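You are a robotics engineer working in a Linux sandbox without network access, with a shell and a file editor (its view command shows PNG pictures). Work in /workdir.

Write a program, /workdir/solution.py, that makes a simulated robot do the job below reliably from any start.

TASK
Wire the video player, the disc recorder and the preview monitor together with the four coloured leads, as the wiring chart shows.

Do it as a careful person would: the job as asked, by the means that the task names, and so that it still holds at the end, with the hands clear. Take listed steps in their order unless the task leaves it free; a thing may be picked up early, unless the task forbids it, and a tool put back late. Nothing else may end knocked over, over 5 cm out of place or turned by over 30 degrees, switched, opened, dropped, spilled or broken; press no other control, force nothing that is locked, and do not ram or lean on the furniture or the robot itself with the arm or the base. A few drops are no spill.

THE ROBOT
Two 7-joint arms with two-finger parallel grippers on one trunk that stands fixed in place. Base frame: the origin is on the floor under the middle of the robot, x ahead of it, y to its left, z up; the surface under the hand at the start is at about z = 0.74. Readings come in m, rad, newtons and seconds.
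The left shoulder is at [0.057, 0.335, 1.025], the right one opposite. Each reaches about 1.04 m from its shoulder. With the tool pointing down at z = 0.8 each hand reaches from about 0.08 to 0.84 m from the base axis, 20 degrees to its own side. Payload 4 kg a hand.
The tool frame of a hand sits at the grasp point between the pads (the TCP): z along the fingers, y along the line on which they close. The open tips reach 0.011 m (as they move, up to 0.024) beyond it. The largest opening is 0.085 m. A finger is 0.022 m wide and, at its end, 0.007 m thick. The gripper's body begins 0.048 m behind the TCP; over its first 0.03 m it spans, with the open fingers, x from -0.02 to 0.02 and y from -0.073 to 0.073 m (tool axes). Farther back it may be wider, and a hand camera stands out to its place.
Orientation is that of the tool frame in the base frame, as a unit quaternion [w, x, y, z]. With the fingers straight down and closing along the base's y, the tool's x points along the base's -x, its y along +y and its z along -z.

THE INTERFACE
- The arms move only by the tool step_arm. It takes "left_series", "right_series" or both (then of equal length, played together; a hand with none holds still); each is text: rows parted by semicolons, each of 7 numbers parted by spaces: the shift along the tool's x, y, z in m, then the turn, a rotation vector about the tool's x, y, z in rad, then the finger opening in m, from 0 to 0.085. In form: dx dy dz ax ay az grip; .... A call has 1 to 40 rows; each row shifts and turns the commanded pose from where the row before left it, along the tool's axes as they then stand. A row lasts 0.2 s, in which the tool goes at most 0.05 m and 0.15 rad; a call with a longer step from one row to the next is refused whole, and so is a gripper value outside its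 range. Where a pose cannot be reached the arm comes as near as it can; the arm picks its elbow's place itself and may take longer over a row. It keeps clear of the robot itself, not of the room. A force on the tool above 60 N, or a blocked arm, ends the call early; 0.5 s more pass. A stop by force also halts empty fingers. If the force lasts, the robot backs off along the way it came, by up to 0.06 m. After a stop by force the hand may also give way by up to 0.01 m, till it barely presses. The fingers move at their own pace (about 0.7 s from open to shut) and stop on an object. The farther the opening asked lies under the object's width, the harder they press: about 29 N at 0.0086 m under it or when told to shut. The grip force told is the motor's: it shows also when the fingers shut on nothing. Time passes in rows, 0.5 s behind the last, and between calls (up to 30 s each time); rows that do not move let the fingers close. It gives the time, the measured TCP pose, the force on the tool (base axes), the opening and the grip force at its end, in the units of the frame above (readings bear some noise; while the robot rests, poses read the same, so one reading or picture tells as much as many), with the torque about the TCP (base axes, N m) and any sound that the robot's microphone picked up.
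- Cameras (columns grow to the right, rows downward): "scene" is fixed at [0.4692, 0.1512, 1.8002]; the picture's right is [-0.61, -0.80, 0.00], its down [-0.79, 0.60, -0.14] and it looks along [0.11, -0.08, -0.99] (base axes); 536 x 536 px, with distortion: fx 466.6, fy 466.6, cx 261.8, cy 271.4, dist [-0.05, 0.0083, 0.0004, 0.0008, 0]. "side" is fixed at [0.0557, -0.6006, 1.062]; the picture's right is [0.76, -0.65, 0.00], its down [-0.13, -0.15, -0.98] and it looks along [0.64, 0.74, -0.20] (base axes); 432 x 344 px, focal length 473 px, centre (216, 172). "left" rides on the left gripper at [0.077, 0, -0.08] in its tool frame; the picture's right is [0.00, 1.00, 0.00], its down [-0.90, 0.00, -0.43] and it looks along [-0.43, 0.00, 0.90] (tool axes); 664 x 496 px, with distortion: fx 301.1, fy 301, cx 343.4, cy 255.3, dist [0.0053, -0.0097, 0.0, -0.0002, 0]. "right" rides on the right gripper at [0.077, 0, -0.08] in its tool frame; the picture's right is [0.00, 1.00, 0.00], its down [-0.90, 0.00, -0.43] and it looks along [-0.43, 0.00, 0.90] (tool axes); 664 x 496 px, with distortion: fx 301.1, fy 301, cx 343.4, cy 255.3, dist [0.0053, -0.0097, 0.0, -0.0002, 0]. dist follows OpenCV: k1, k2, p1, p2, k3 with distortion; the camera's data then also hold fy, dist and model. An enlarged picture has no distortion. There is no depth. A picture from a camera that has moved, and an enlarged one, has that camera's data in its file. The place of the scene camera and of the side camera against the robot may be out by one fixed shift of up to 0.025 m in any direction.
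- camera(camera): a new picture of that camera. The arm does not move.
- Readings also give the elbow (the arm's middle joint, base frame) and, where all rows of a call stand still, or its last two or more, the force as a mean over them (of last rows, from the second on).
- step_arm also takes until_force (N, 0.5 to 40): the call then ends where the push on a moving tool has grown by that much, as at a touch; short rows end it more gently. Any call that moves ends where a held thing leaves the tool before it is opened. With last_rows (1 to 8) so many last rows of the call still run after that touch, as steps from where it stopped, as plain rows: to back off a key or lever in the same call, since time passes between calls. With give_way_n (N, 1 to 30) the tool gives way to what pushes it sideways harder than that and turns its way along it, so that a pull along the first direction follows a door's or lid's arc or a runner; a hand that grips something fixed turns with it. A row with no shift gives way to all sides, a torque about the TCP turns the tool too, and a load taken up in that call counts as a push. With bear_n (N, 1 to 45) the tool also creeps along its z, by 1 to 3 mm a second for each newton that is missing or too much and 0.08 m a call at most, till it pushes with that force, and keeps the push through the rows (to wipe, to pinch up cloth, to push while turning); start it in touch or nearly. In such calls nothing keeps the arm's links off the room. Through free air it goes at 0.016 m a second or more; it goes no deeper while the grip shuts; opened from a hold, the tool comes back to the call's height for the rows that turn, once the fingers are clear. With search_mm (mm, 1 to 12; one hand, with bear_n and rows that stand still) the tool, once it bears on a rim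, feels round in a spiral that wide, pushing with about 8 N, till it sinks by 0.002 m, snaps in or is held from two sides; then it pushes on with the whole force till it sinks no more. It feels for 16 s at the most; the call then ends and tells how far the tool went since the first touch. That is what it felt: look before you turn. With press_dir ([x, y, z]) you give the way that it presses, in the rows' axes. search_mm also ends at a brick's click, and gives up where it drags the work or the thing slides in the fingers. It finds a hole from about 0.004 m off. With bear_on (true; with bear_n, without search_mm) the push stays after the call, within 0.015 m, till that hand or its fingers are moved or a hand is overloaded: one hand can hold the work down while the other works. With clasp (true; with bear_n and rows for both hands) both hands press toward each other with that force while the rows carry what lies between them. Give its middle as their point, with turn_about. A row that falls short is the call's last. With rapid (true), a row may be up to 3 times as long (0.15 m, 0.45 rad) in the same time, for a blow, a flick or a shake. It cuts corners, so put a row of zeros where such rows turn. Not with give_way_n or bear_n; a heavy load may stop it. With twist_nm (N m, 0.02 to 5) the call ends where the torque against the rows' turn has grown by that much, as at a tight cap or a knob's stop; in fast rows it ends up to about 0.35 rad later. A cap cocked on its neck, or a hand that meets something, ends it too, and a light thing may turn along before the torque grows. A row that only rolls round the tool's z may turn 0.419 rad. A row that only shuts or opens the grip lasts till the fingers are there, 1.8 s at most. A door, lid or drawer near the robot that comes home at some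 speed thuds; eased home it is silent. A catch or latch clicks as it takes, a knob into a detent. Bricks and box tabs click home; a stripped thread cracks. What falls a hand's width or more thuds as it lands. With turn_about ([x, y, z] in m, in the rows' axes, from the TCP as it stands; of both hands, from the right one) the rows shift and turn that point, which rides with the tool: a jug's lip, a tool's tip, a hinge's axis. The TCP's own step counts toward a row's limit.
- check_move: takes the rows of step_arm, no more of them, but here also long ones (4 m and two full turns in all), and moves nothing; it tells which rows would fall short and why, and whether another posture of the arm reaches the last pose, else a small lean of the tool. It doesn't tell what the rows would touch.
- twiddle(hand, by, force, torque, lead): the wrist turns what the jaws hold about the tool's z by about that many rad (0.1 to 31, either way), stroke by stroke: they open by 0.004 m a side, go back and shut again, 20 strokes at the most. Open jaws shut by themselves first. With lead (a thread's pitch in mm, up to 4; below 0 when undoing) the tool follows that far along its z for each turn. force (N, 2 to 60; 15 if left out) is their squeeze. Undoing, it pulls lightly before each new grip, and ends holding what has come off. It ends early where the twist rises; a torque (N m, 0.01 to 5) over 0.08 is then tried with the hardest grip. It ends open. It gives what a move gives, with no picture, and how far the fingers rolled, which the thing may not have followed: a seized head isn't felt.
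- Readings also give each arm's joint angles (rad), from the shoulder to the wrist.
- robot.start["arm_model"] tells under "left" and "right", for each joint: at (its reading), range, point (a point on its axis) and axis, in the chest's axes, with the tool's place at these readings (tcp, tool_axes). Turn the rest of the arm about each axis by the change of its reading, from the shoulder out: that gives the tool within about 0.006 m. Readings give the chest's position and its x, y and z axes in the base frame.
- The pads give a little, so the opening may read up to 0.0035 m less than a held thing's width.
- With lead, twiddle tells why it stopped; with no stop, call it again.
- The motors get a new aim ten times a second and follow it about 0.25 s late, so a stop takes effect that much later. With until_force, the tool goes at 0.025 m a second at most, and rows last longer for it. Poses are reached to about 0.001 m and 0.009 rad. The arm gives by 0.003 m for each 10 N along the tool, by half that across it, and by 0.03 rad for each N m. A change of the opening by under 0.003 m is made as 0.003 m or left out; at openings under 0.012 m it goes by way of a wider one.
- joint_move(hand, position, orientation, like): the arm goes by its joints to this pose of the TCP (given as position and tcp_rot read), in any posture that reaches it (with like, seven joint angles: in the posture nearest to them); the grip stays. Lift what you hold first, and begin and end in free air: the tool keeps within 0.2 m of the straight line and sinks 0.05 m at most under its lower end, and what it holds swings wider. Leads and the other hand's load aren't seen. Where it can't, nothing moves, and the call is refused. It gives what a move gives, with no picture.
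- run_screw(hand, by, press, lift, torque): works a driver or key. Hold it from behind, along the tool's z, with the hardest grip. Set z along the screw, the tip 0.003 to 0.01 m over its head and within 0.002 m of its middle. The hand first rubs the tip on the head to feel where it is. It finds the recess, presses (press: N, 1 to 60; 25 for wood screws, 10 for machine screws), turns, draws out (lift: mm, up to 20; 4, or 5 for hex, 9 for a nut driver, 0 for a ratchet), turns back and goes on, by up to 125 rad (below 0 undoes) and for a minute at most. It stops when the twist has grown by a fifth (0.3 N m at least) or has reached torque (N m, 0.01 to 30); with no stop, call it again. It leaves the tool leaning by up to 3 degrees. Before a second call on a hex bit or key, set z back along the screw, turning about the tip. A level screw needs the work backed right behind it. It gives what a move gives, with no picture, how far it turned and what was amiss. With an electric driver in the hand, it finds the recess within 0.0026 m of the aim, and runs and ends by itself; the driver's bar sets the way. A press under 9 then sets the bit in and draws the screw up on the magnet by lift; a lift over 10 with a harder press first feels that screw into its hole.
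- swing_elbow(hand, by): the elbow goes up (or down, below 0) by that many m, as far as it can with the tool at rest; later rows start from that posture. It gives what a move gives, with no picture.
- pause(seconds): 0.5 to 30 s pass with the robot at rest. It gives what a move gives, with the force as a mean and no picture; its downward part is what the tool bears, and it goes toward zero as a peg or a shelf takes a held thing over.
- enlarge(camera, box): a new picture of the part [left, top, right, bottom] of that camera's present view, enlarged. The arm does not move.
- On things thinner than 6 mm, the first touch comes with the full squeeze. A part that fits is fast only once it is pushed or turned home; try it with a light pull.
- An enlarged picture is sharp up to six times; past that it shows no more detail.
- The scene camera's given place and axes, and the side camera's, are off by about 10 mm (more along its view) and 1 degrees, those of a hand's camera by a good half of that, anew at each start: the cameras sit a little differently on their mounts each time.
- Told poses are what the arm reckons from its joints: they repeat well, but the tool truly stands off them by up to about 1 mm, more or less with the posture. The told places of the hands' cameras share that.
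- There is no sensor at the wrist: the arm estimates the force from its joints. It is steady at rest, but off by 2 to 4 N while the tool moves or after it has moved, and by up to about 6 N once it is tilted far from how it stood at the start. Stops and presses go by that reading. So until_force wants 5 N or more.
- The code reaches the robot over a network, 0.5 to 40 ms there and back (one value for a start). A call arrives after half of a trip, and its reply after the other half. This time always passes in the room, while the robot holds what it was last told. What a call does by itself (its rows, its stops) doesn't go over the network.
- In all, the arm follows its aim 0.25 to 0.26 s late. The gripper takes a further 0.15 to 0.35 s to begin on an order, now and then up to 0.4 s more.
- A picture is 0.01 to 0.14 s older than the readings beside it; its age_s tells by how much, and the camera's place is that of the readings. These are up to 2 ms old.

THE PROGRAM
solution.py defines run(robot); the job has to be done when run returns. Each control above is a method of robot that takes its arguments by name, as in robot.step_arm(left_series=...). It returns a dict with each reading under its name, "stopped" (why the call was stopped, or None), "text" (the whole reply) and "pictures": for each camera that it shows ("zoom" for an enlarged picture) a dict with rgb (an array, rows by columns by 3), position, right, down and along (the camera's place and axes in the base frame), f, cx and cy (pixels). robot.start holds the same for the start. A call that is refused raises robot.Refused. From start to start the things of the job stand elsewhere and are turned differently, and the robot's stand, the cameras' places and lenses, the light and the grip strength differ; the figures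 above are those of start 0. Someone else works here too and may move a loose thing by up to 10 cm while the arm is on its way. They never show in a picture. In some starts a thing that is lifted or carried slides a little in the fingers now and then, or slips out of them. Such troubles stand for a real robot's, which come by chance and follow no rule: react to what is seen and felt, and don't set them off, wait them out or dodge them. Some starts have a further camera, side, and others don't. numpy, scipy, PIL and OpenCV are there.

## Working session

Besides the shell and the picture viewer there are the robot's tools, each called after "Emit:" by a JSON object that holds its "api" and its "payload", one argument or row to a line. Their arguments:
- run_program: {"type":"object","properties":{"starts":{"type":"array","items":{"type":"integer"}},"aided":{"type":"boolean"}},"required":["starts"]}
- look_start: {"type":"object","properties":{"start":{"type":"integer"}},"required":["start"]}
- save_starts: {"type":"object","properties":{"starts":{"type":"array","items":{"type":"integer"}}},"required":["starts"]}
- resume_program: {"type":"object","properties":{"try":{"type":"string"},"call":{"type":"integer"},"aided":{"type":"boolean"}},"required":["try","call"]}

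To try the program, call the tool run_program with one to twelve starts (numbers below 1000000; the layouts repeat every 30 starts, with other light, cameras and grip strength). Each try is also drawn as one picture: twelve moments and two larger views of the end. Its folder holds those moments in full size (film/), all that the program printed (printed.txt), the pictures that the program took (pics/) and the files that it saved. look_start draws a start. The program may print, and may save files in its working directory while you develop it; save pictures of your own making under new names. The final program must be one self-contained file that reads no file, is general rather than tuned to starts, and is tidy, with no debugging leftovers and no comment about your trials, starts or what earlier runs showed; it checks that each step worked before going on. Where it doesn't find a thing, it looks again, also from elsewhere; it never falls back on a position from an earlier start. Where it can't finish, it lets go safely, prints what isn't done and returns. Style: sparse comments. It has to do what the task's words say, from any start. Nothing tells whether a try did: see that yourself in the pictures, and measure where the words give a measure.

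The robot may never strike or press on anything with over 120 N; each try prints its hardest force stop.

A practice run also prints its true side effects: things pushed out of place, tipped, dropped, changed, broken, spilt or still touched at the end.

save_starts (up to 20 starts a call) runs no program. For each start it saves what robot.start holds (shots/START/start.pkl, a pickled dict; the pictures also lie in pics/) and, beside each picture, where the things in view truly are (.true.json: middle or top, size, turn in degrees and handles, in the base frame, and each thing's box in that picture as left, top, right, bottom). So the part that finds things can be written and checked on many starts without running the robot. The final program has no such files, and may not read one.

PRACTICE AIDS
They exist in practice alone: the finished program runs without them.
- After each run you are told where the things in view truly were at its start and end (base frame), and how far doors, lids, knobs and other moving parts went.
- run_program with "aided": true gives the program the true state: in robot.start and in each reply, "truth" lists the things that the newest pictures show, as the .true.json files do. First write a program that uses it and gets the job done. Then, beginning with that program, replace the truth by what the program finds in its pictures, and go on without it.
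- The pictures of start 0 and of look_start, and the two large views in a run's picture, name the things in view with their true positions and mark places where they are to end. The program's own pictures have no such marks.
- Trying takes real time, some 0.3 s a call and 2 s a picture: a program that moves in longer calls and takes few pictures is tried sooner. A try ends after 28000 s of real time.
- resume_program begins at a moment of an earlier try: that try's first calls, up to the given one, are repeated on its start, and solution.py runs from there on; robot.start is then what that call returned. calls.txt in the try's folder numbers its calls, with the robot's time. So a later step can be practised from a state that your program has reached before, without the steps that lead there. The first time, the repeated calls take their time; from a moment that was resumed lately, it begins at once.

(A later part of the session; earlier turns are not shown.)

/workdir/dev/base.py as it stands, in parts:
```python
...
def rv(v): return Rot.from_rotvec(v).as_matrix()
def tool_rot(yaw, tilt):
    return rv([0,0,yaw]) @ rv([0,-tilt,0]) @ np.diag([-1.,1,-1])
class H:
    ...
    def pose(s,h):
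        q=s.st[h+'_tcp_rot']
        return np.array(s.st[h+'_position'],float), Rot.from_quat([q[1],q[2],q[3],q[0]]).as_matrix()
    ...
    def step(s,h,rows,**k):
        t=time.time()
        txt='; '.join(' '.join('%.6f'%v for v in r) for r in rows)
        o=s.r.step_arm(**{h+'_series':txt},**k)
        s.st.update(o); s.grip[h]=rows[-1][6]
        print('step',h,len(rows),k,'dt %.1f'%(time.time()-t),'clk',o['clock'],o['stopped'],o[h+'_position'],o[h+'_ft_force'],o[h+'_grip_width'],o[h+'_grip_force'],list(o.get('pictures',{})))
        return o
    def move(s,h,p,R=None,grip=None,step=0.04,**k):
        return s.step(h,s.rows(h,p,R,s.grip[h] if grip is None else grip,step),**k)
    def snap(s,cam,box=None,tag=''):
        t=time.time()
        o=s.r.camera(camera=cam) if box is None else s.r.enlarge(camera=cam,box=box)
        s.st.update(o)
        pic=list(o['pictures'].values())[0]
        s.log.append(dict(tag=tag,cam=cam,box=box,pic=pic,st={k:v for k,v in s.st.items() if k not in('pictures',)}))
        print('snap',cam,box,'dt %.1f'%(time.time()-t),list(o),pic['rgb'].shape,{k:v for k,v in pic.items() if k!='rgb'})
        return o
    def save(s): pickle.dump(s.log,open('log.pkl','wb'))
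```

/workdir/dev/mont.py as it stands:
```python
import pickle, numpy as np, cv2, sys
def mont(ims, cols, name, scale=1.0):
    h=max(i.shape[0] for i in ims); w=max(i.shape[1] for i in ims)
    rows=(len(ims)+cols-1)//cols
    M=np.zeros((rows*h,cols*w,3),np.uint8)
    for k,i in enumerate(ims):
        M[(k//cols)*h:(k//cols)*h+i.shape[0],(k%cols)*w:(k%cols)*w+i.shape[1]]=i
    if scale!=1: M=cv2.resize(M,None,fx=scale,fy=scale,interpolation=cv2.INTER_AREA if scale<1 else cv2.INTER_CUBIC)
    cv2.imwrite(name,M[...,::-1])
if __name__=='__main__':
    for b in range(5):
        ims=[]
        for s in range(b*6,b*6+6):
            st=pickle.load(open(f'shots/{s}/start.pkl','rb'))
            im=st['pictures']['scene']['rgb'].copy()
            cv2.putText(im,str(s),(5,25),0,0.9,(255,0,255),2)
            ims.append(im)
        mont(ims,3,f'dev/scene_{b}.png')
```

Emit:
{"api": "run_program", "payload": {
  "starts": [13],
  "aided": true
}}

```text
start 13: the program ran to its end; ended at 58 s after 90 calls; force stops 0; side effects: none; picture: runs/007_start13/film.png
truly, at the start (base frame, m): white phono lead middle [0.331, 0.138, 0.74]; white phono plug middle [0.448, 0.187, 0.746], turned -88.0 degrees; white phono plug middle [0.453, 0.098, 0.747], turned -88.0 degrees; yellow phono lead middle [0.43, 0.077, 0.743]; yellow phono plug middle [0.556, 0.102, 0.746], turned -99.0 degrees; yellow phono plug middle [0.542, 0.013, 0.746], turned -99.0 degrees; red phono lead middle [0.456, -0.06, 0.743]; red phono plug middle [0.581, -0.037, 0.746], turned -102.0 degrees; red phono plug middle [0.566, -0.127, 0.746], turned -95.0 degrees; blue phono lead middle [0.412, -0.136, 0.744]; blue phono plug middle [0.531, -0.089, 0.746], turned -90.0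 degrees; blue phono plug middle [0.534, -0.18, 0.746], turned -87.0 degrees; video player middle [0.743, 0.291, 0.786], turned -85.0 degrees; preview monitor middle [0.777, -0.349, 0.83], turned -90.0 degrees; disc recorder middle [0.77, -0.075, 0.779], turned -90.0 degrees
truly, at the end (base frame, m): white phono lead middle [0.331, 0.138, 0.74]; white phono plug middle [0.448, 0.187, 0.746], turned -88.0 degrees; white phono plug middle [0.453, 0.098, 0.747], turned -88.0 degrees; yellow phono lead middle [0.43, 0.077, 0.743]; yellow phono plug middle [0.556, 0.102, 0.746], turned -99.0 degrees; yellow phono plug middle [0.542, 0.013, 0.746], turned -99.0 degrees; red phono lead middle [0.456, -0.061, 0.743]; red phono plug middle [0.581, -0.037, 0.746], turned -102.0 degrees; red phono plug middle [0.566, -0.127, 0.746], turned -96.0 degrees; blue phono lead middle [0.533, -0.195, 0.759]; blue phono plug middle [0.648, -0.095, 0.78], turned -90.0 degrees; blue phono plug middle [0.638, -0.299, 0.779], turned -90.0 degrees; disc recorder middle [0.771, -0.075, 0.779], turned -90.0 degrees; preview monitor middle [0.777, -0.349, 0.83], turned -90.0 degrees; video player middle [0.743, 0.291, 0.786], turned -85.0 degrees; wiring chart middle [1.011, 0.071, 0.873], turned -90.0 degrees
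012, 0.054], 'yaw': -90.0, 'tilt': 91, 'foot_top_z': [0.772, 0.786]}, {'name': 'disc recorder', 'centre': [0.77, -0.075, 0.779], 'size': [0.31, 0.22, 0.078], 'yaw': -90.0, 'tilt': 0, 'foot_top_z': [0.74, 0.818]}]
step right 6 {'bear_n': 20, 'press_dir': [np.float64(-0.9271838545667874), np.float64(0.0), np.float64(0.374606593415912)]} dt 1.2 clk 50.8 None [0.6378, -0.0948, 0.8004] [-19.9, -3.0, 4.5] 0.0119 33.5 []
   >> [] [0.185, 0.002, 0.983, -0.005]
[{'name': 'blue phono plug', 'centre': [0.647, -0.095, 0.78], 'size': [0.012, 0.012, 0.054], 'yaw': -90.0, 'tilt': 90, 'foot_top_z': [0.773, 0.787]}, {'name': 'blue phono plug', 'centre': [0.638, -0.299, 0.779], 'size': [0.012, 0.012, 0.054], 'yaw': -90.0, 'tilt': 91, 'foot_top_z': [0.772, 0.786]}, {'name': 'disc recorder', 'centre': [0.77, -0.075, 0.779], 'size': [0.31, 0.22, 0.078], 'yaw': -90.0, 'tilt': 0, 'foot_top_z': [0.74, 0.818]}]
step right 6 {'bear_n': 25, 'press_dir': [np.float64(-0.9271838545667874), np.float64(0.0), np.float64(0.374606593415912)]} dt 1.3 clk 52.5 None [0.6382, -0.0948, 0.8001] [-25.0, -4.2, 6.4] 0.0119 33.4 []
   >> [] [0.181, 0.001, 0.983, -0.005]
[{'name': 'blue phono plug', 'centre': [0.647, -0.095, 0.78], 'size': [0.012, 0.012, 0.054], 'yaw': -90.0, 'tilt': 91, 'foot_top_z': [0.772, 0.787]}, {'name': 'blue phono plug', 'centre': [0.638, -0.299, 0.779], 'size': [0.012, 0.012, 0.054], 'yaw': -90.0, 'tilt': 91, 'foot_top_z': [0.772, 0.786]}, {'name': 'disc recorder', 'centre': [0.77, -0.075, 0.779], 'size': [0.31, 0.22, 0.078], 'yaw': -90.0, 'tilt': 0, 'foot_top_z': [0.74, 0.818]}]
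step right 6 {'bear_n': 30, 'press_dir': [np.float64(-0.9271838545667874), np.float64(0.0), np.float64(0.374606593415912)]} dt 1.1 clk 54.3 None [0.6409, -0.0949, 0.7993] [-28.9, -5.4, 5.6] 0.0119 34.2 []
   >> [] [0.178, 0.001, 0.984, -0.006]
[{'name': 'blue phono plug', 'centre': [0.647, -0.095, 0.779], 'size': [0.012, 0.012, 0.054], 'yaw': -91.0, 'tilt': 91, 'foot_top_z': [0.772, 0.787]}, {'name': 'blue phono plug', 'centre': [0.638, -0.299, 0.779], 'size': [0.012, 0.012, 0.054], 'yaw': -90.0, 'tilt': 91, 'foot_top_z': [0.772, 0.786]}, {'name': 'disc recorder', 'centre': [0.77, -0.075, 0.779], 'size': [0.31, 0.22, 0.078], 'yaw': -90.0, 'tilt': 0, 'foot_top_z': [0.74, 0.818]}]
step right 1 {} dt 1.0 clk 56.2 None [0.641, -0.095, 0.7994] [0.2, 0.5, 0.5] 0.0219 0.1 []
   >> [] [0.177, 0.001, 0.984, -0.006]
step right 7 {} dt 1.0 clk 58.1 None [0.6347, -0.0966, 0.8602] [0.2, -0.4, -0.8] 0.0219 0.0 []
```

```bash
cd /workdir; cut -c1-420 runs/007_start13/printed.txt
```

```text
step right 5 {} dt 0.5 clk 1.6 None [0.5, -0.1994, 0.9] [-0.8, -0.6, 0.2] 0.0853 0.0 []
step right 1 {} dt 0.2 clk 2.3 None [0.5, -0.1993, 0.9001] [-0.2, -0.6, -0.2] 0.0853 0.1 []
step right 1 {} dt 0.2 clk 3.0 None [0.5, -0.1993, 0.9001] [-0.2, -0.6, -0.3] 0.0853 0.1 []
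step right 1 {} dt 0.2 clk 3.7 None [0.5, -0.1993, 0.9001] [-0.2, -0.6, -0.3] 0.0853 0.1 []
step right 1 {} dt 0.2 clk 4.4 None [0.5, -0.1993, 0.9001] [-0.2, -0.6, -0.2] 0.0853 0.0 []
step right 1 {} dt 0.2 clk 5.1 None [0.5, -0.1993, 0.9001] [-0.2, -0.6, -0.3] 0.0853 0.0 []
step right 1 {} dt 0.7 clk 5.8 None [0.5002, -0.1984, 0.9002] [-0.4, -1.2, 0.5] 0.0853 0.0 []
step right 1 {} dt 0.2 clk 6.5 None [0.5001, -0.1984, 0.9001] [-0.5, -1.2, 0.4] 0.0853 0.1 []
step right 1 {} dt 0.2 clk 7.2 None [0.4999, -0.1972, 0.9004] [-0.6, -0.2, 0.8] 0.0853 0.0 []
step right 1 {} dt 0.2 clk 7.9 None [0.4999, -0.1973, 0.9003] [-0.6, -0.2, 0.8] 0.0853 0.1 []
step right 1 {} dt 0.2 clk 8.6 None [0.4999, -0.1973, 0.9004] [-0.6, -0.2, 0.8] 0.0853 0.0 []
step right 1 {} dt 0.2 clk 9.3 None [0.4999, -0.1973, 0.9004] [-0.7, -0.2, 0.8] 0.0853 0.3 []
step right 1 {} dt 0.2 clk 10.0 None [0.4999, -0.1985, 0.9002] [0.5, -1.3, 0.9] 0.0853 0.0 []
step right 1 {} dt 0.2 clk 10.7 None [0.5, -0.1984, 0.9003] [0.6, -1.3, 1.0] 0.0853 0.0 []
step right 1 {} dt 0.5 clk 11.4 None [0.4999, -0.1993, 0.9004] [-0.2, -1.0, 0.1] 0.0853 0.1 []
step right 1 {} dt 0.2 clk 12.1 None [0.4999, -0.1993, 0.9005] [-0.2, -1.0, 0.1] 0.0853 0.1 []
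step right 2 {} dt 0.3 clk 13.0 None [0.4995, -0.1991, 0.9006] [-0.7, -0.6, -1.9] 0.0853 0.0 []
step right 2 {} dt 0.3 clk 13.9 None [0.4999, -0.1993, 0.9007] [-0.2, -0.5, 1.2] 0.0853 0.1 []
step right 2 {} dt 0.3 clk 14.8 None [0.4997, -0.1992, 0.9006] [-1.0, -0.1, -0.5] 0.0853 0.2 []
step right 2 {} dt 0.3 clk 15.7 None [0.4997, -0.1994, 0.9] [-1.4, -0.7, -0.7] 0.0853 0.0 []
{'name': 'blue phono plug', 'centre': [0.534, -0.18, 0.746], 'size': [0.012, 0.012, 0.054], 'yaw': -87.0, 'tilt': 90, 'foot_top_z': [0.74, 0.753]}
step right 3 {} dt 0.5 clk 17.3 None [0.5243, -0.1804, 0.8176] [-0.3, -0.4, 0.6] 0.0235 0.1 []
step right 6 {} dt 0.4 clk 19.0 None [0.5241, -0.1807, 0.7678] [-1.5, -0.7, -0.4] 0.0235 0.1 []
step right 1 {} dt 0.4 clk 20.1 None [0.5241, -0.1807, 0.7679] [-0.3, -0.9, -0.3] 0.0124 34.0 []
tip in tool [-0.0262666  0.         0.0335081]
step right 4 {} dt 0.8 clk 21.4 None [0.5246, -0.1801, 0.8079] [-0.4, -1.3, -0.5] 0.0124 34.3 []
step right 7 {} dt 1.6 clk 23.4 None [0.5899, -0.2983, 0.802] [0.8, -0.6, 0.5] 0.0124 33.5 []
step right 5 {} dt 1.4 clk 24.9 None [0.6151, -0.2989, 0.8025] [0.0, -0.9, 0.4] 0.0124 33.0 []
home would be [ 0.63189368 -0.2983      0.80222852]
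step right 10 {'until_force': 8} dt 1.6 clk 26.9 stopped in row 8 (right hand): the force on the tool changed by as much as was asked; the commanded pose now lies on the row's line, as far along as the tool got [0.6255, -0.2988, 0.8019] [2.9, -1.0, -2.5] 0.0124 33.6 []
   >> ["stopped in row 8 (right hand): the force on the tool changed by as much as was asked; the commanded pose now lies on the row's line, as far along as the tool got"] [0.192, 0.002, 0.981, -0.002]
step right 10 {'until_force': 8} dt 1.1 clk 28.6 stopped in row 6 (right hand): the force on the tool changed by as much as was asked; the commanded pose now lies on the row's line, as far along as the tool got [0.6282, -0.2989, 0.8021] [0.4, -1.5, -1.9] 0.0124 34.1 []
   >> ["stopped in row 6 (right hand): the force on the tool changed by as much as was asked; the commanded pose now lies on the row's line, as far along as the tool got"] [0.192, 0.001, 0.981, -0.003]
step right 10 {'until_force': 8} dt 1.1 clk 29.8 stopped in row 4 (right hand): the force on the tool changed by as much as was asked; the commanded pose now lies on the row's line, as far along as the tool got [0.6287, -0.2989, 0.8025] [-0.7, -0.2, -1.2] 0.0124 33.8 []
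   >> ["stopped in row 4 (right hand): the force on the tool changed by as much as was asked; the commanded pose now lies on the row's line, as far along as the tool got"] [0.187, 0.003, 0.982, -0.004]
step right 10 {'until_force': 8} dt 0.8 clk 31.1 stopped in row 4 (right hand): the force on the tool changed by as much as was asked; the commanded pose now lies on the row's line, as far along as the tool got [0.6287, -0.2988, 0.8023] [-0.7, -0.3, -2.2] 0.0124 33.7 []
   >> ["stopped in row 4 (right hand): the force on the tool changed by as much as was asked; the commanded pose now lies on the row's line, as far along as the tool got"] [0.19, 0.001, 0.982, -0.003]
step right 1 {} dt 0.7 clk 32.2 None [0.6287, -0.2987, 0.8033] [-0.8, -1.0, 0.1] 0.0219 0.0 []
   >> [] [0.19, 0.002, 0.982, -0.004]
step right 7 {} dt 0.8 clk 34.1 None [0.608, -0.2988, 0.8637] [-0.7, -2.0, -0.4] 0.0219 0.1 []
{'name': 'blue phono plug', 'centre': [0.534, -0.086, 0.747], 'size': [0.012, 0.012, 0.054], 'yaw': -49.0, 'tilt': 89, 'foot_top_z': [0.739, 0.754]}
step right 6 {} dt 0.5 clk 35.9 None [0.5272, -0.0913, 0.8176] [0.8, -1.3, 0.1] 0.0251 0.0 []
step right 6 {} dt 0.5 clk 37.7 None [0.5271, -0.0943, 0.767] [-0.2, -1.3, 0.2] 0.0251 0.0 []
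step right 1 {} dt 0.5 clk 38.8 None [0.527, -0.0932, 0.7672] [-0.5, -2.2, 0.6] 0.0119 33.7 []
tip in tool [-0.02682958  0.          0.03209573]
step right 5 {} dt 1.1 clk 40.3 None [0.5268, -0.0925, 0.8083] [-0.3, -0.3, 0.9] 0.0119 33.6 []
step right 6 {} dt 1.2 clk 42.0 None [0.5926, -0.0937, 0.7999] [-0.4, -1.0, -1.1] 0.0119 33.7 []
step right 6 {} dt 1.4 clk 43.9 None [0.619, -0.0949, 0.8012] [-0.3, -0.2, -0.6] 0.0119 33.7 []
home would be [ 0.63510078 -0.0947      0.80070811]
step right 6 {'bear_n': 8, 'press_dir': [np.float64(-0.9271838545667874), np.float64(0.0), np.float64(0.374606593415912)]} dt 1.3 clk 45.6 None [0.6303, -0.0949, 0.801] [-3.7, 0.1, -0.2] 0.0119 33.8 []
   >> [] [0.193, 0.002, 0.981, -0.002]
[{'name': 'blue phono plug', 'centre': [0.64, -0.095, 0.781], 'size': [0.012, 0.012, 0.054], 'yaw': -90.0, 'tilt': 89, 'foot_top_z': [0.773, 0.788]}, {'name': 'blue phono plug', 'centre': [0.638, -0.299, 0.779], 'size': [0.012, 0.012, 0.054], 'yaw': -90.0, 'tilt': 91, 'foot_top_z': [0.773, 0.786]}, {'name': 'disc recorder', 'centre': [0.77, -0.075, 0.779], 'size': [0.31, 0.22, 0.078], 'yaw': -90.0, 'tilt': 0, 'foot_t
step right 6 {'bear_n': 12, 'press_dir': [np.float64(-0.9271838545667874), np.float64(0.0), np.float64(0.374606593415912)]} dt 1.1 clk 47.4 None [0.6322, -0.0948, 0.8013] [-11.4, -0.8, 3.3] 0.0119 33.9 []
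   >> [] [0.19, 0.002, 0.982, -0.003]
[{'name': 'blue phono plug', 'centre': [0.642, -0.095, 0.781], 'size': [0.012, 0.012, 0.054], 'yaw': -90.0, 'tilt': 88, 'foot_top_z': [0.773, 0.789]}, {'name': 'blue phono plug', 'centre': [0.638, -0.299, 0.779], 'size': [0.012, 0.012, 0.054], 'yaw': -90.0, 'tilt': 91, 'foot_top_z': [0.773, 0.786]}, {'name': 'disc recorder', 'centre': [0.77, -0.075, 0.779], 'size': [0.31, 0.22, 0.078], 'yaw': -90.0, 'tilt': 0, 'foot_
step right 6 {'bear_n': 16, 'press_dir': [np.float64(-0.9271838545667874), np.float64(0.0), np.float64(0.374606593415912)]} dt 1.1 clk 49.1 None [0.6372, -0.0946, 0.8007] [-7.6, -2.0, 0.8] 0.0119 33.8 []
   >> ['heard: snap'] [0.19, 0.002, 0.982, -0.003]
[{'name': 'blue phono plug', 'centre': [0.647, -0.095, 0.78], 'size': [0.012, 0.012, 0.054], 'yaw': -90.0, 'tilt': 89, 'foot_top_z': [0.773, 0.788]}, {'name': 'blue phono plug', 'centre': [0.638, -0.299, 0.779], 'size': [0.012, 0.012, 0.054], 'yaw': -90.0, 'tilt': 91, 'foot_top_z': [0.772, 0.786]}, {'name': 'disc recorder', 'centre': [0.77, -0.075, 0.779], 'size': [0.31, 0.22, 0.078], 'yaw': -90.0, 'tilt': 0, 'foot_t
step right 6 {'bear_n': 20, 'press_dir': [np.float64(-0.9271838545667874), np.float64(0.0), np.float64(0.374606593415912)]} dt 1.2 clk 50.8 None [0.6378, -0.0948, 0.8004] [-19.9, -3.0, 4.5] 0.0119 33.5 []
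   >> [] [0.185, 0.002, 0.983, -0.005]
[{'name': 'blue phono plug', 'centre': [0.647, -0.095, 0.78], 'size': [0.012, 0.012, 0.054], 'yaw': -90.0, 'tilt': 90, 'foot_top_z': [0.773, 0.787]}, {'name': 'blue phono plug', 'centre': [0.638, -0.299, 0.779], 'size': [0.012, 0.012, 0.054], 'yaw': -90.0, 'tilt': 91, 'foot_top_z': [0.772, 0.786]}, {'name': 'disc recorder', 'centre': [0.77, -0.075, 0.779], 'size': [0.31, 0.22, 0.078], 'yaw': -90.0, 'tilt': 0, 'foot_t
step right 6 {'bear_n': 25, 'press_dir': [np.float64(-0.9271838545667874), np.float64(0.0), np.float64(0.374606593415912)]} dt 1.3 clk 52.5 None [0.6382, -0.0948, 0.8001] [-25.0, -4.2, 6.4] 0.0119 33.4 []
   >> [] [0.181, 0.001, 0.983, -0.005]
[{'name': 'blue phono plug', 'centre': [0.647, -0.095, 0.78], 'size': [0.012, 0.012, 0.054], 'yaw': -90.0, 'tilt': 91, 'foot_top_z': [0.772, 0.787]}, {'name': 'blue phono plug', 'centre': [0.638, -0.299, 0.779], 'size': [0.012, 0.012, 0.054], 'yaw': -90.0, 'tilt': 91, 'foot_top_z': [0.772, 0.786]}, {'name': 'disc recorder', 'centre': [0.77, -0.075, 0.779], 'size': [0.31, 0.22, 0.078], 'yaw': -90.0, 'tilt': 0, 'foot_t
step right 6 {'bear_n': 30, 'press_dir': [np.float64(-0.9271838545667874), np.float64(0.0), np.float64(0.374606593415912)]} dt 1.1 clk 54.3 None [0.6409, -0.0949, 0.7993] [-28.9, -5.4, 5.6] 0.0119 34.2 []
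   >> [] [0.178, 0.001, 0.984, -0.006]
[{'name': 'blue phono plug', 'centre': [0.647, -0.095, 0.779], 'size': [0.012, 0.012, 0.054], 'yaw': -91.0, 'tilt': 91, 'foot_top_z': [0.772, 0.787]}, {'name': 'blue phono plug', 'centre': [0.638, -0.299, 0.779], 'size': [0.012, 0.012, 0.054], 'yaw': -90.0, 'tilt': 91, 'foot_top_z': [0.772, 0.786]}, {'name': 'disc recorder', 'centre': [0.77, -0.075, 0.779], 'size': [0.31, 0.22, 0.078], 'yaw': -90.0, 'tilt': 0, 'foot_
step right 1 {} dt 1.0 clk 56.2 None [0.641, -0.095, 0.7994] [0.2, 0.5, 0.5] 0.0219 0.1 []
   >> [] [0.177, 0.001, 0.984, -0.006]
step right 7 {} dt 1.0 clk 58.1 None [0.6347, -0.0966, 0.8602] [0.2, -0.4, -0.8] 0.0219 0.0 []
```

```bash
cd /workdir; cat dev/base.py | grep -v "print('snap" > solution.py; cat >> solution.py <<'E'
def zoom_at(h,cam,X,w,tag=''):
    p=h.snap(cam,tag=tag)['pictures'][cam]
    d=np.array(X)-p['position']; u=p['cx']+p['f']*(d@p['right'])/(d@p['along']); v=p['cy']+p['f']*(d@p['down'])/(d@p['along'])
    u=int(np.clip(u,w,664-w)); v=int(np.clip(v,w*.75+1,496-w*.75-1))
    h.snap(cam,[u-w,v-int(w*.75),u+w,v+int(w*.75)],tag=tag)
def extra(o,hand):
    print('   >>',[l for l in o['text'].split('\n') if not l.startswith(('left','right','chest','clock','stopped'))], o[hand+'_tcp_rot'],o[hand+'_joint angles'])
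def run(robot):
    h=H(robot)
    tilt=np.radians(20)
    h.move('right',[0.5,-0.25,0.9],tool_rot(0,0.3),grip=0.02)
    def chk(hand,p,R):
        rows=h.rows(hand,p,R,0.02,step=10,turn=10)
        t=time.time()
        o=robot.check_move(**{hand+'_series':'; '.join(' '.join('%.6f'%v for v in r) for r in rows)})
        return o,time.time()-t
    for y in (-0.4,-0.1,0.25):
        for yaw in (-170,-120,-90,-60,0,60,90,120):
            o,t=chk('right',[0.58,y,0.767],tool_rot(np.radians(yaw),tilt))
            print(y,yaw,'%.1f'%t,repr(o['text']),[k for k in o if k!='text'] if yaw==0 else '')
    # hand shape
    h.move('left',[0.45,0.35,1.0],tool_rot(0,np.radians(50)))
    h.move('right',[0.75,0.22,0.97],tool_rot(np.radians(-90),0),grip=0.02)
    print(h.st['right_joint angles'])
    h.snap('left',tag='shape'); 
    h.move('left',[0.45,0.3,1.02],tool_rot(0,np.radians(65)))
    h.snap('left',tag='shape'); 
    h.move('right',[0.75,0.28,0.97],tool_rot(0,0),grip=0.02)
    h.snap('left',tag='shape'); 
    h.move('left',[0.45,0.45,1.05],tool_rot(0,0))
    h.move('right',[0.55,0.1,0.97],tool_rot(0,0),grip=0.02)
    hand='right'
    for k,(col,S) in enumerate([('red',np.array([0.6598,-0.0221,0.781])),('yellow',np.array([0.6599,0.0503,0.781]))]):
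        h.snap('scene'); h.snap('right')
        T=[t for t in h.st['truth'] if t['name']==col+' phono plug' and t['centre'][2]<0.76]
        t=min(T,key=lambda t:t['centre'][1]); c=np.array(t['centre']); a=np.radians(t['yaw']+90); print(t)
        R=tool_rot(a,tilt); ax=rv([0,0,a])[:,0]
        low=np.array([0.011,0,0.0237])
        p=c-ax*0.012; p[2]=0.7415; p=p-R@low
        h.move('right',p+[0,0,0.05],R,grip=0.022)
        zoom_at(h,'right',c,56,'above')
        h.move('right',p,R,step=0.01)
        h.step('right',[[0,0,0,0,0,0,0]]*1)
        pg,Rg=h.pose('right'); tipl=Rg.T@(c+ax*0.027+[0,0,0.0007]-pg); tipl[1]=0; print('tip in tool',tipl)
        h.move('right',p+[0,0,0.04],R,step=0.01)
        zoom_at(h,'right',c+[0,0,0.04],56,'held')
        R=tool_rot(0,tilt)
        h.move('right',S-[0.03,0,-0.02]-R@tipl,R,step=0.02)
        zoom_at(h,'right',S,110,'look')
        h.move('right',S-[0.005,0,0]-R@tipl,R,step=0.005)
        zoom_at(h,'right',S,70,'pre')
        print('home would be',S+[0.014,0,0]-R@tipl)
        d=R.T@[1,0,0]
        extra(h.step('right',[[*d*(0.002,0.001)[k],0,0,0,0]]*(20,40)[k],until_force=(20,18)[k]),hand)
        zoom_at(h,'right',S,70,'in')
        print([t for t in h.st['truth'] if t['name'] in('disc recorder',) or t['centre'][2]>0.77 and 'plug' in t['name']])
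        extra(h.step('right',[[*-d*0.001,0,0,0,0]]*10,until_force=(5,10)[k]),hand)
        zoom_at(h,'right',S,70,'in')
        print([t for t in h.st['truth'] if t['name'] in('disc recorder',) or t['centre'][2]>0.77 and 'plug' in t['name']])
        extra(h.step('right',[[0,0,0,0,0,0,0.022]]),hand)
        h.move('right',h.pose('right')[0]+[-0.02,0,0.06],R,step=0.01)
        zoom_at(h,'right',S,70,'in')
    h.snap('scene'); h.snap('side')
    h.save()
E
```

```text
(no output)
```

Emit:
{"api": "run_program", "payload": {
  "starts": [13],
  "aided": true
}}

```text
start 13: the program ran to its end; ended at 56 s after 88 calls; force stops 0; side effects: none; picture: runs/008_start13/film.png
truly, at the start (base frame, m): white phono lead middle [0.331, 0.138, 0.74]; white phono plug middle [0.448, 0.187, 0.746], turned -88.0 degrees; white phono plug middle [0.453, 0.098, 0.747], turned -88.0 degrees; yellow phono lead middle [0.43, 0.077, 0.743]; yellow phono plug middle [0.556, 0.102, 0.746], turned -99.0 degrees; yellow phono plug middle [0.542, 0.013, 0.746], turned -99.0 degrees; red phono lead middle [0.456, -0.06, 0.743]; red phono plug middle [0.581, -0.037, 0.746], turned -102.0 degrees; red phono plug middle [0.566, -0.127, 0.746], turned -95.0 degrees; blue phono lead middle [0.412, -0.136, 0.744]; blue phono plug middle [0.531, -0.089, 0.746], turned -90.0 degrees; blue phono plug middle [0.534, -0.18, 0.746], turned -87.0 degrees; video player middle [0.743, 0.291, 0.786], turned -85.0 degrees; preview monitor middle [0.777, -0.349, 0.83], turned -90.0 degrees; disc recorder middle [0.77, -0.075, 0.779], turned -90.0 degrees
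truly, at the end (base frame, m): white phono lead middle [0.331, 0.138, 0.741]; white phono plug middle [0.448, 0.187, 0.746], turned -88.0 degrees; white phono plug middle [0.453, 0.098, 0.746], turned -86.0 degrees; yellow phono lead middle [0.497, 0.075, 0.752]; yellow phono plug middle [0.584, 0.116, 0.746], turned -103.0 degrees; yellow phono plug middle [0.642, 0.048, 0.78], turned -89.0 degrees; red phono lead middle [0.509, -0.023, 0.752]; red phono plug middle [0.599, -0.02, 0.746], turned -116.0 degrees; red phono plug middle [0.645, -0.024, 0.78], turned -89.0 degrees; blue phono lead middle [0.432, -0.107, 0.744]; blue phono plug middle [0.563, -0.083, 0.746], turned -104.0 degrees; blue phono plug middle [0.535, -0.18, 0.746], turned -96.0 degrees; disc recorder middle [0.768, -0.076, 0.779], turned -89.0 degrees; video player middle [0.743, 0.291, 0.786], turned -85.0 degrees; wiring chart middle [1.011, 0.071, 0.873], turned -90.0 degrees; preview monitor middle [0.777, -0.349, 0.83], turned -90.0 degrees
42, 0.013, 0.746], 'size': [0.012, 0.012, 0.054], 'yaw': -99.0, 'tilt': 90, 'foot_top_z': [0.74, 0.752]}
step right 3 {} dt 0.3 clk 36.9 None [0.5323, 0.0152, 0.8179] [0.3, -0.5, 0.2] 0.0219 0.1 []
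step right 6 {} dt 0.9 clk 38.8 None [0.5328, 0.0147, 0.7684] [-0.5, -1.7, 2.5] 0.0219 0.0 []
step right 1 {} dt 1.3 clk 39.9 None [0.5328, 0.0134, 0.7691] [-1.7, -2.1, 3.4] 0.0124 33.8 []
tip in tool [-0.0261804   0.          0.03351132]
step right 4 {} dt 1.5 clk 41.2 None [0.5326, 0.0152, 0.8065] [-0.1, -1.2, -1.5] 0.0124 34.1 []
step right 4 {} dt 1.1 clk 42.5 None [0.5934, 0.0509, 0.8227] [-0.8, -1.3, -0.3] 0.0124 34.0 []
step right 7 {} dt 2.0 clk 44.5 None [0.6198, 0.0496, 0.8046] [-0.5, -0.4, -0.3] 0.0124 33.9 []
home would be [0.63783692 0.0503     0.80353612]
step right 40 {'until_force': 18} dt 5.7 clk 50.5 stopped in row 27 (right hand): the force on the tool changed by as much as was asked; the commanded pose now lies on the row's line, as far along as the tool got [0.6361, 0.0498, 0.8031] [1.6, -0.4, -4.3] 0.0124 33.2 []
   >> [] [0.17, -0.004, 0.985, -0.002] [0.44, 1.025, -0.518, 1.18, 0.873, 0.902, 1.951]
[{'name': 'yellow phono plug', 'centre': [0.645, 0.05, 0.781], 'size': [0.012, 0.012, 0.054], 'yaw': -90.0, 'tilt': 88, 'foot_top_z': [0.773, 0.788]}, {'name': 'red phono plug', 'centre': [0.647, -0.022, 0.78], 'size': [0.012, 0.012, 0.054], 'yaw': -90.0, 'tilt': 90, 'foot_top_z': [0.773, 0.787]}, {'name': 'disc recorder', 'centre': [0.77, -0.075, 0.779], 'size': [0.31, 0.22, 0.078], 'yaw': -90.0, 'tilt': 0, 'foot_top_z': [0.74, 0.818]}]
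step right 10 {'until_force': 10} dt 2.2 clk 53.0 None [0.6324, 0.0476, 0.8037] [10.1, 0.9, -6.3] 0.0124 33.2 []
   >> [] [0.181, -0.002, 0.984, 0.001] [0.443, 1.002, -0.501, 1.234, 0.897, 0.86, 1.904]
[{'name': 'yellow phono plug', 'centre': [0.642, 0.048, 0.781], 'size': [0.012, 0.012, 0.054], 'yaw': -89.0, 'tilt': 87, 'foot_top_z': [0.773, 0.788]}, {'name': 'red phono plug', 'centre': [0.645, -0.024, 0.78], 'size': [0.012, 0.012, 0.054], 'yaw': -89.0, 'tilt': 90, 'foot_top_z': [0.773, 0.787]}, {'name': 'disc recorder', 'centre': [0.768, -0.076, 0.779], 'size': [0.31, 0.22, 0.078], 'yaw': -89.0, 'tilt': 0, 'foot_top_z': [0.74, 0.818]}]
step right 1 {} dt 0.7 clk 54.5 None [0.6325, 0.0476, 0.8039] [-0.9, -0.8, -1.8] 0.0219 0.1 []
   >> [] [0.182, -0.002, 0.983, 0.001] [0.445, 1.002, -0.497, 1.234, 0.897, 0.859, 1.902]
step right 7 {} dt 0.4 clk 56.5 None [0.6068, 0.0496, 0.8647] [-0.2, 0.4, -1.7] 0.0219 0.0 []
```

```bash
cd /workdir; cut -c1-400 runs/008_start13/printed.txt | sed -e 's/the force on the tool changed.*as the tool got//' -e "s/'size': \[[^]]*\], //g" -e "s/, 'foot_top_z': \[[^]]*\]//g"
```

```text
step right 5 {} dt 0.4 clk 1.6 None [0.4993, -0.2495, 0.9002] [-0.8, -0.5, 0.6] 0.02 0.0 []
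-0.4 -170 0.1 'every row is in reach' 
-0.4 -120 0.1 'every row is in reach' 
-0.4 -90 0.1 'every row is in reach' 
-0.4 -60 0.0 'every row is in reach' 
-0.4 0 0.0 'every row is in reach' ['stopped', 'every row is in reach', 'truth', 'pictures']
-0.4 60 0.1 'right hand would fall short: row 1 (row 1: joint 7 at its end (1 is at the shoulder); short by 0.051 m and 0.262 rad; another posture of the arm reaches the last pose)' 
-0.4 90 0.2 'right hand would fall short: row 1 (row 1: joint 7 at its end (1 is at the shoulder); short by 0.094 m and 0.698 rad; another posture of the arm reaches the last pose)' 
-0.4 120 0.2 'right hand would fall short: row 1 (row 1: joint 7 at its end (1 is at the shoulder); short by 0.118 m and 1.134 rad; another posture of the arm reaches the last pose)' 
-0.1 -170 0.1 'every row is in reach' 
-0.1 -120 0.1 'every row is in reach' 
-0.1 -90 0.1 'every row is in reach' 
-0.1 -60 0.1 'every row is in reach' 
-0.1 0 0.1 'every row is in reach' ['stopped', 'every row is in reach', 'truth', 'pictures']
-0.1 60 0.1 'every row is in reach' 
-0.1 90 0.2 'right hand would fall short: row 1 (row 1: joint 7 at its end (1 is at the shoulder); short by 0.053 m and 0.384 rad; another posture of the arm reaches the last pose)' 
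-0.1 120 0.2 'right hand would fall short: row 1 (row 1: joint 7 at its end (1 is at the shoulder); short by 0.094 m and 0.908 rad; another posture of the arm reaches the last pose)' 
0.25 -170 0.3 'right hand would fall short: row 1 (row 1: joint 4 at its end (1 is at the shoulder); short by 0.179 m and 1.012 rad; no clear posture reaches the last pose from here)' 
0.25 -120 0.2 'right hand would fall short: row 1 (row 1: the arm would meet the other arm; short by 0.235 m and 0.925 rad; no clear posture reaches the last pose from here)' 
0.25 -90 0.2 'right hand would fall short: row 1 (row 1: the arm would meet the other arm; short by 0.22 m and 0.663 rad; no clear posture reaches the last pose from here)' 
0.25 -60 0.2 'right hand would fall short: row 1 (row 1: the arm would meet the other arm; short by 0.193 m and 0.384 rad; no clear posture reaches the last pose from here; it does with the tool turned by [0.244, -0.419, 0.175] rad about the base axes)' 
0.25 0 0.2 'right hand would fall short: row 1 (row 1: the arm would meet the other arm; short by 0.125 m and 0.017 rad; no clear posture reaches the last pose from here; it does with the tool turned by [0.175, -0.192, 0.07] rad about the base axes)' ['stopped', 'right hand would fall short', 'truth', 'pictures']
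0.25 60 0.2 'right hand would fall short: row 1 (row 1: the arm would meet the other arm; short by 0.026 m and 0.052 rad; no clear posture reaches the last pose from here; it does with the tool turned by [0.244, 0.052, 0.07] rad about the base axes)' 
0.25 90 0.2 'right hand would fall short: row 1 (row 1: joint 7 at its end (1 is at the shoulder); short by 0.095 m and 0.279 rad; another posture of the arm reaches the last pose)' 
0.25 120 0.2 'right hand would fall short: row 1 (row 1: joint 7 at its end (1 is at the shoulder); short by 0.192 m and 0.768 rad; no clear posture reaches the last pose from here; it does with the tool turned by [0.122, -0.209, -0.087] rad about the base axes)' 
step left 8 {} dt 1.3 clk 6.8 None [0.4509, 0.3501, 1.0004] [0.8, -1.0, -2.7] 0.0853 0.1 []
step right 14 {} dt 1.5 clk 10.2 None [0.6616, 0.0574, 0.9461] [0.6, -0.6, -0.5] 0.02 0.1 []
[0.602, 1.243, -0.581, 0.058, 0.675, 1.798, 1.504]
step left 3 {} dt 0.2 clk 10.9 None [0.4514, 0.3502, 1.0007] [-0.4, 0.1, -1.3] 0.0853 0.1 []
step right 9 {} dt 0.2 clk 11.7 None [0.662, 0.0593, 0.9455] [-1.7, 0.1, 0.4] 0.02 0.0 []
step left 8 {} dt 0.7 clk 14.8 None [0.4499, 0.4495, 1.0492] [0.2, -1.2, -0.7] 0.0853 0.2 []
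step right 9 {} dt 0.7 clk 17.2 None [0.5492, 0.1005, 0.9699] [0.5, -0.5, 0.1] 0.02 0.1 []
{'name': 'red phono plug', 'centre': [0.566, -0.127, 0.746], 'yaw': -95.0, 'tilt': 90}
step right 7 {} dt 0.5 clk 19.2 None [0.5548, -0.1269, 0.8187] [-1.9, 0.2, 0.9] 0.0227 0.0 []
step right 6 {} dt 0.5 clk 20.9 None [0.5562, -0.1258, 0.7672] [-0.8, 0.0, -0.9] 0.0227 0.0 []
step right 1 {} dt 0.5 clk 22.0 None [0.5565, -0.1257, 0.7677] [-0.9, 1.1, -0.6] 0.0124 33.3 []
tip in tool [-0.02721516  0.          0.03222374]
step right 4 {} dt 1.1 clk 23.3 None [0.5569, -0.1261, 0.8079] [1.1, -1.0, 0.1] 0.0124 33.9 []
step right 6 {} dt 1.7 clk 25.2 None [0.593, -0.0223, 0.8216] [0.1, -1.1, -0.4] 0.0124 33.2 []
step right 7 {} dt 1.8 clk 27.1 None [0.6177, -0.0223, 0.8012] [-0.2, 0.2, -0.4] 0.0124 33.5 []
home would be [ 0.63720494 -0.0221      0.80197228]
step right 20 {'until_force': 20} dt 3.5 clk 31.1 stopped in row 17 (right hand):  [0.639, -0.0218, 0.8006] [-2.1, -0.3, -0.4] 0.0124 33.9 []
   >> ['heard: snap'] [0.167, -0.001, 0.986, -0.004] [0.309, 0.956, -0.517, 1.356, 0.897, 0.803, 1.962]
[{'name': 'red phono plug', 'centre': [0.647, -0.022, 0.779], 'yaw': -90.0, 'tilt': 92}, {'name': 'disc recorder', 'centre': [0.77, -0.075, 0.779], 'yaw': -90.0, 'tilt': 0}]
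step right 10 {'until_force': 5} dt 1.1 clk 32.8 stopped in row 5 (right hand):  [0.6382, -0.0223, 0.8019] [-2.1, -0.7, 1.1] 0.0124 33.5 []
   >> [] [0.175, -0.001, 0.985, 0.001] [0.309, 0.942, -0.504, 1.386, 0.915, 0.768, 1.934]
[{'name': 'red phono plug', 'centre': [0.647, -0.022, 0.78], 'yaw': -90.0, 'tilt': 89}, {'name': 'disc recorder', 'centre': [0.77, -0.075, 0.779], 'yaw': -90.0, 'tilt': 0}]
step right 1 {} dt 0.4 clk 33.7 None [0.6382, -0.0223, 0.8019] [-1.8, -0.7, 0.6] 0.0219 0.1 []
   >> [] [0.175, -0.001, 0.985, 0.001] [0.309, 0.942, -0.504, 1.386, 0.915, 0.768, 1.934]
step right 7 {} dt 0.4 clk 35.6 None [0.618, -0.0224, 0.8615] [-0.6, 0.0, -1.0] 0.0219 0.1 []
{'name': 'yellow phono plug', 'centre': [0.542, 0.013, 0.746], 'yaw': -99.0, 'tilt': 90}
step right 3 {} dt 0.3 clk 36.9 None [0.5323, 0.0152, 0.8179] [0.3, -0.5, 0.2] 0.0219 0.1 []
step right 6 {} dt 0.9 clk 38.8 None [0.5328, 0.0147, 0.7684] [-0.5, -1.7, 2.5] 0.0219 0.0 []
step right 1 {} dt 1.3 clk 39.9 None [0.5328, 0.0134, 0.7691] [-1.7, -2.1, 3.4] 0.0124 33.8 []
tip in tool [-0.0261804   0.          0.03351132]
step right 4 {} dt 1.5 clk 41.2 None [0.5326, 0.0152, 0.8065] [-0.1, -1.2, -1.5] 0.0124 34.1 []
step right 4 {} dt 1.1 clk 42.5 None [0.5934, 0.0509, 0.8227] [-0.8, -1.3, -0.3] 0.0124 34.0 []
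step right 7 {} dt 2.0 clk 44.5 None [0.6198, 0.0496, 0.8046] [-0.5, -0.4, -0.3] 0.0124 33.9 []
home would be [0.63783692 0.0503     0.80353612]
step right 40 {'until_force': 18} dt 5.7 clk 50.5 stopped in row 27 (right hand):  [0.6361, 0.0498, 0.8031] [1.6, -0.4, -4.3] 0.0124 33.2 []
   >> [] [0.17, -0.004, 0.985, -0.002] [0.44, 1.025, -0.518, 1.18, 0.873, 0.902, 1.951]
[{'name': 'yellow phono plug', 'centre': [0.645, 0.05, 0.781], 'yaw': -90.0, 'tilt': 88}, {'name': 'red phono plug', 'centre': [0.647, -0.022, 0.78], 'yaw': -90.0, 'tilt': 90}, {'name': 'disc recorder', 'centre': [0.77, -0.075, 0.779], 'yaw': -90.0,
step right 10 {'until_force': 10} dt 2.2 clk 53.0 None [0.6324, 0.0476, 0.8037] [10.1, 0.9, -6.3] 0.0124 33.2 []
   >> [] [0.181, -0.002, 0.984, 0.001] [0.443, 1.002, -0.501, 1.234, 0.897, 0.86, 1.904]
[{'name': 'yellow phono plug', 'centre': [0.642, 0.048, 0.781], 'yaw': -89.0, 'tilt': 87}, {'name': 'red phono plug', 'centre': [0.645, -0.024, 0.78], 'yaw': -89.0, 'tilt': 90}, {'name': 'disc recorder', 'centre': [0.768, -0.076, 0.779], 'yaw': -89.
step right 1 {} dt 0.7 clk 54.5 None [0.6325, 0.0476, 0.8039] [-0.9, -0.8, -1.8] 0.0219 0.1 []
   >> [] [0.182, -0.002, 0.983, 0.001] [0.445, 1.002, -0.497, 1.234, 0.897, 0.859, 1.902]
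step right 7 {} dt 0.4 clk 56.5 None [0.6068, 0.0496, 0.8647] [-0.2, 0.4, -1.7] 0.0219 0.0 []
```

```bash
cd /workdir; python3 - <<'E'
import pickle,sys,numpy as np,cv2
sys.path.insert(0,'dev')
from mont import mont
L=pickle.load(open('runs/008_start13/log.pkl','rb'))
print([(i,l['tag'],l['cam'],bool(l['box'])) for i,l in enumerate(L)])
Z=[l['pic']['rgb'] for l in L if l['box'] and l['tag'] in('above','held','look')]
mont([L[0]['pic']['rgb'],Z[0],Z[1],Z[2],Z[4],L[-2]['pic']['rgb']],3,'dev/v.png',1)
E
```

```text
[(0, 'shape', 'left', False), (1, 'shape', 'left', False), (2, 'shape', 'left', False), (3, '', 'scene', False), (4, '', 'right', False), (5, 'above', 'right', False), (6, 'above', 'right', True), (7, 'held', 'right', False), (8, 'held', 'right', True), (9, 'look', 'right', False), (10, 'look', 'right', True), (11, 'pre', 'right', False), (12, 'pre', 'right', True), (13, 'in', 'right', False), (14, 'in', 'right', True), (15, 'in', 'right', False), (16, 'in', 'right', True), (17, 'in', 'right', False), (18, 'in', 'right', True), (19, '', 'scene', False), (20, '', 'right', False), (21, 'above', 'right', False), (22, 'above', 'right', True), (23, 'held', 'right', False), (24, 'held', 'right', True), (25, 'look', 'right', False), (26, 'look', 'right', True), (27, 'pre', 'right', False), (28, 'pre', 'right', True), (29, 'in', 'right', False), (30, 'in', 'right', True), (31, 'in', 'right', False), (32, 'in', 'right', True), (33, 'in', 'right', False), (34, 'in', 'right', True), (35, '', 'scene', False), (36, '', 'side', False)]
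```

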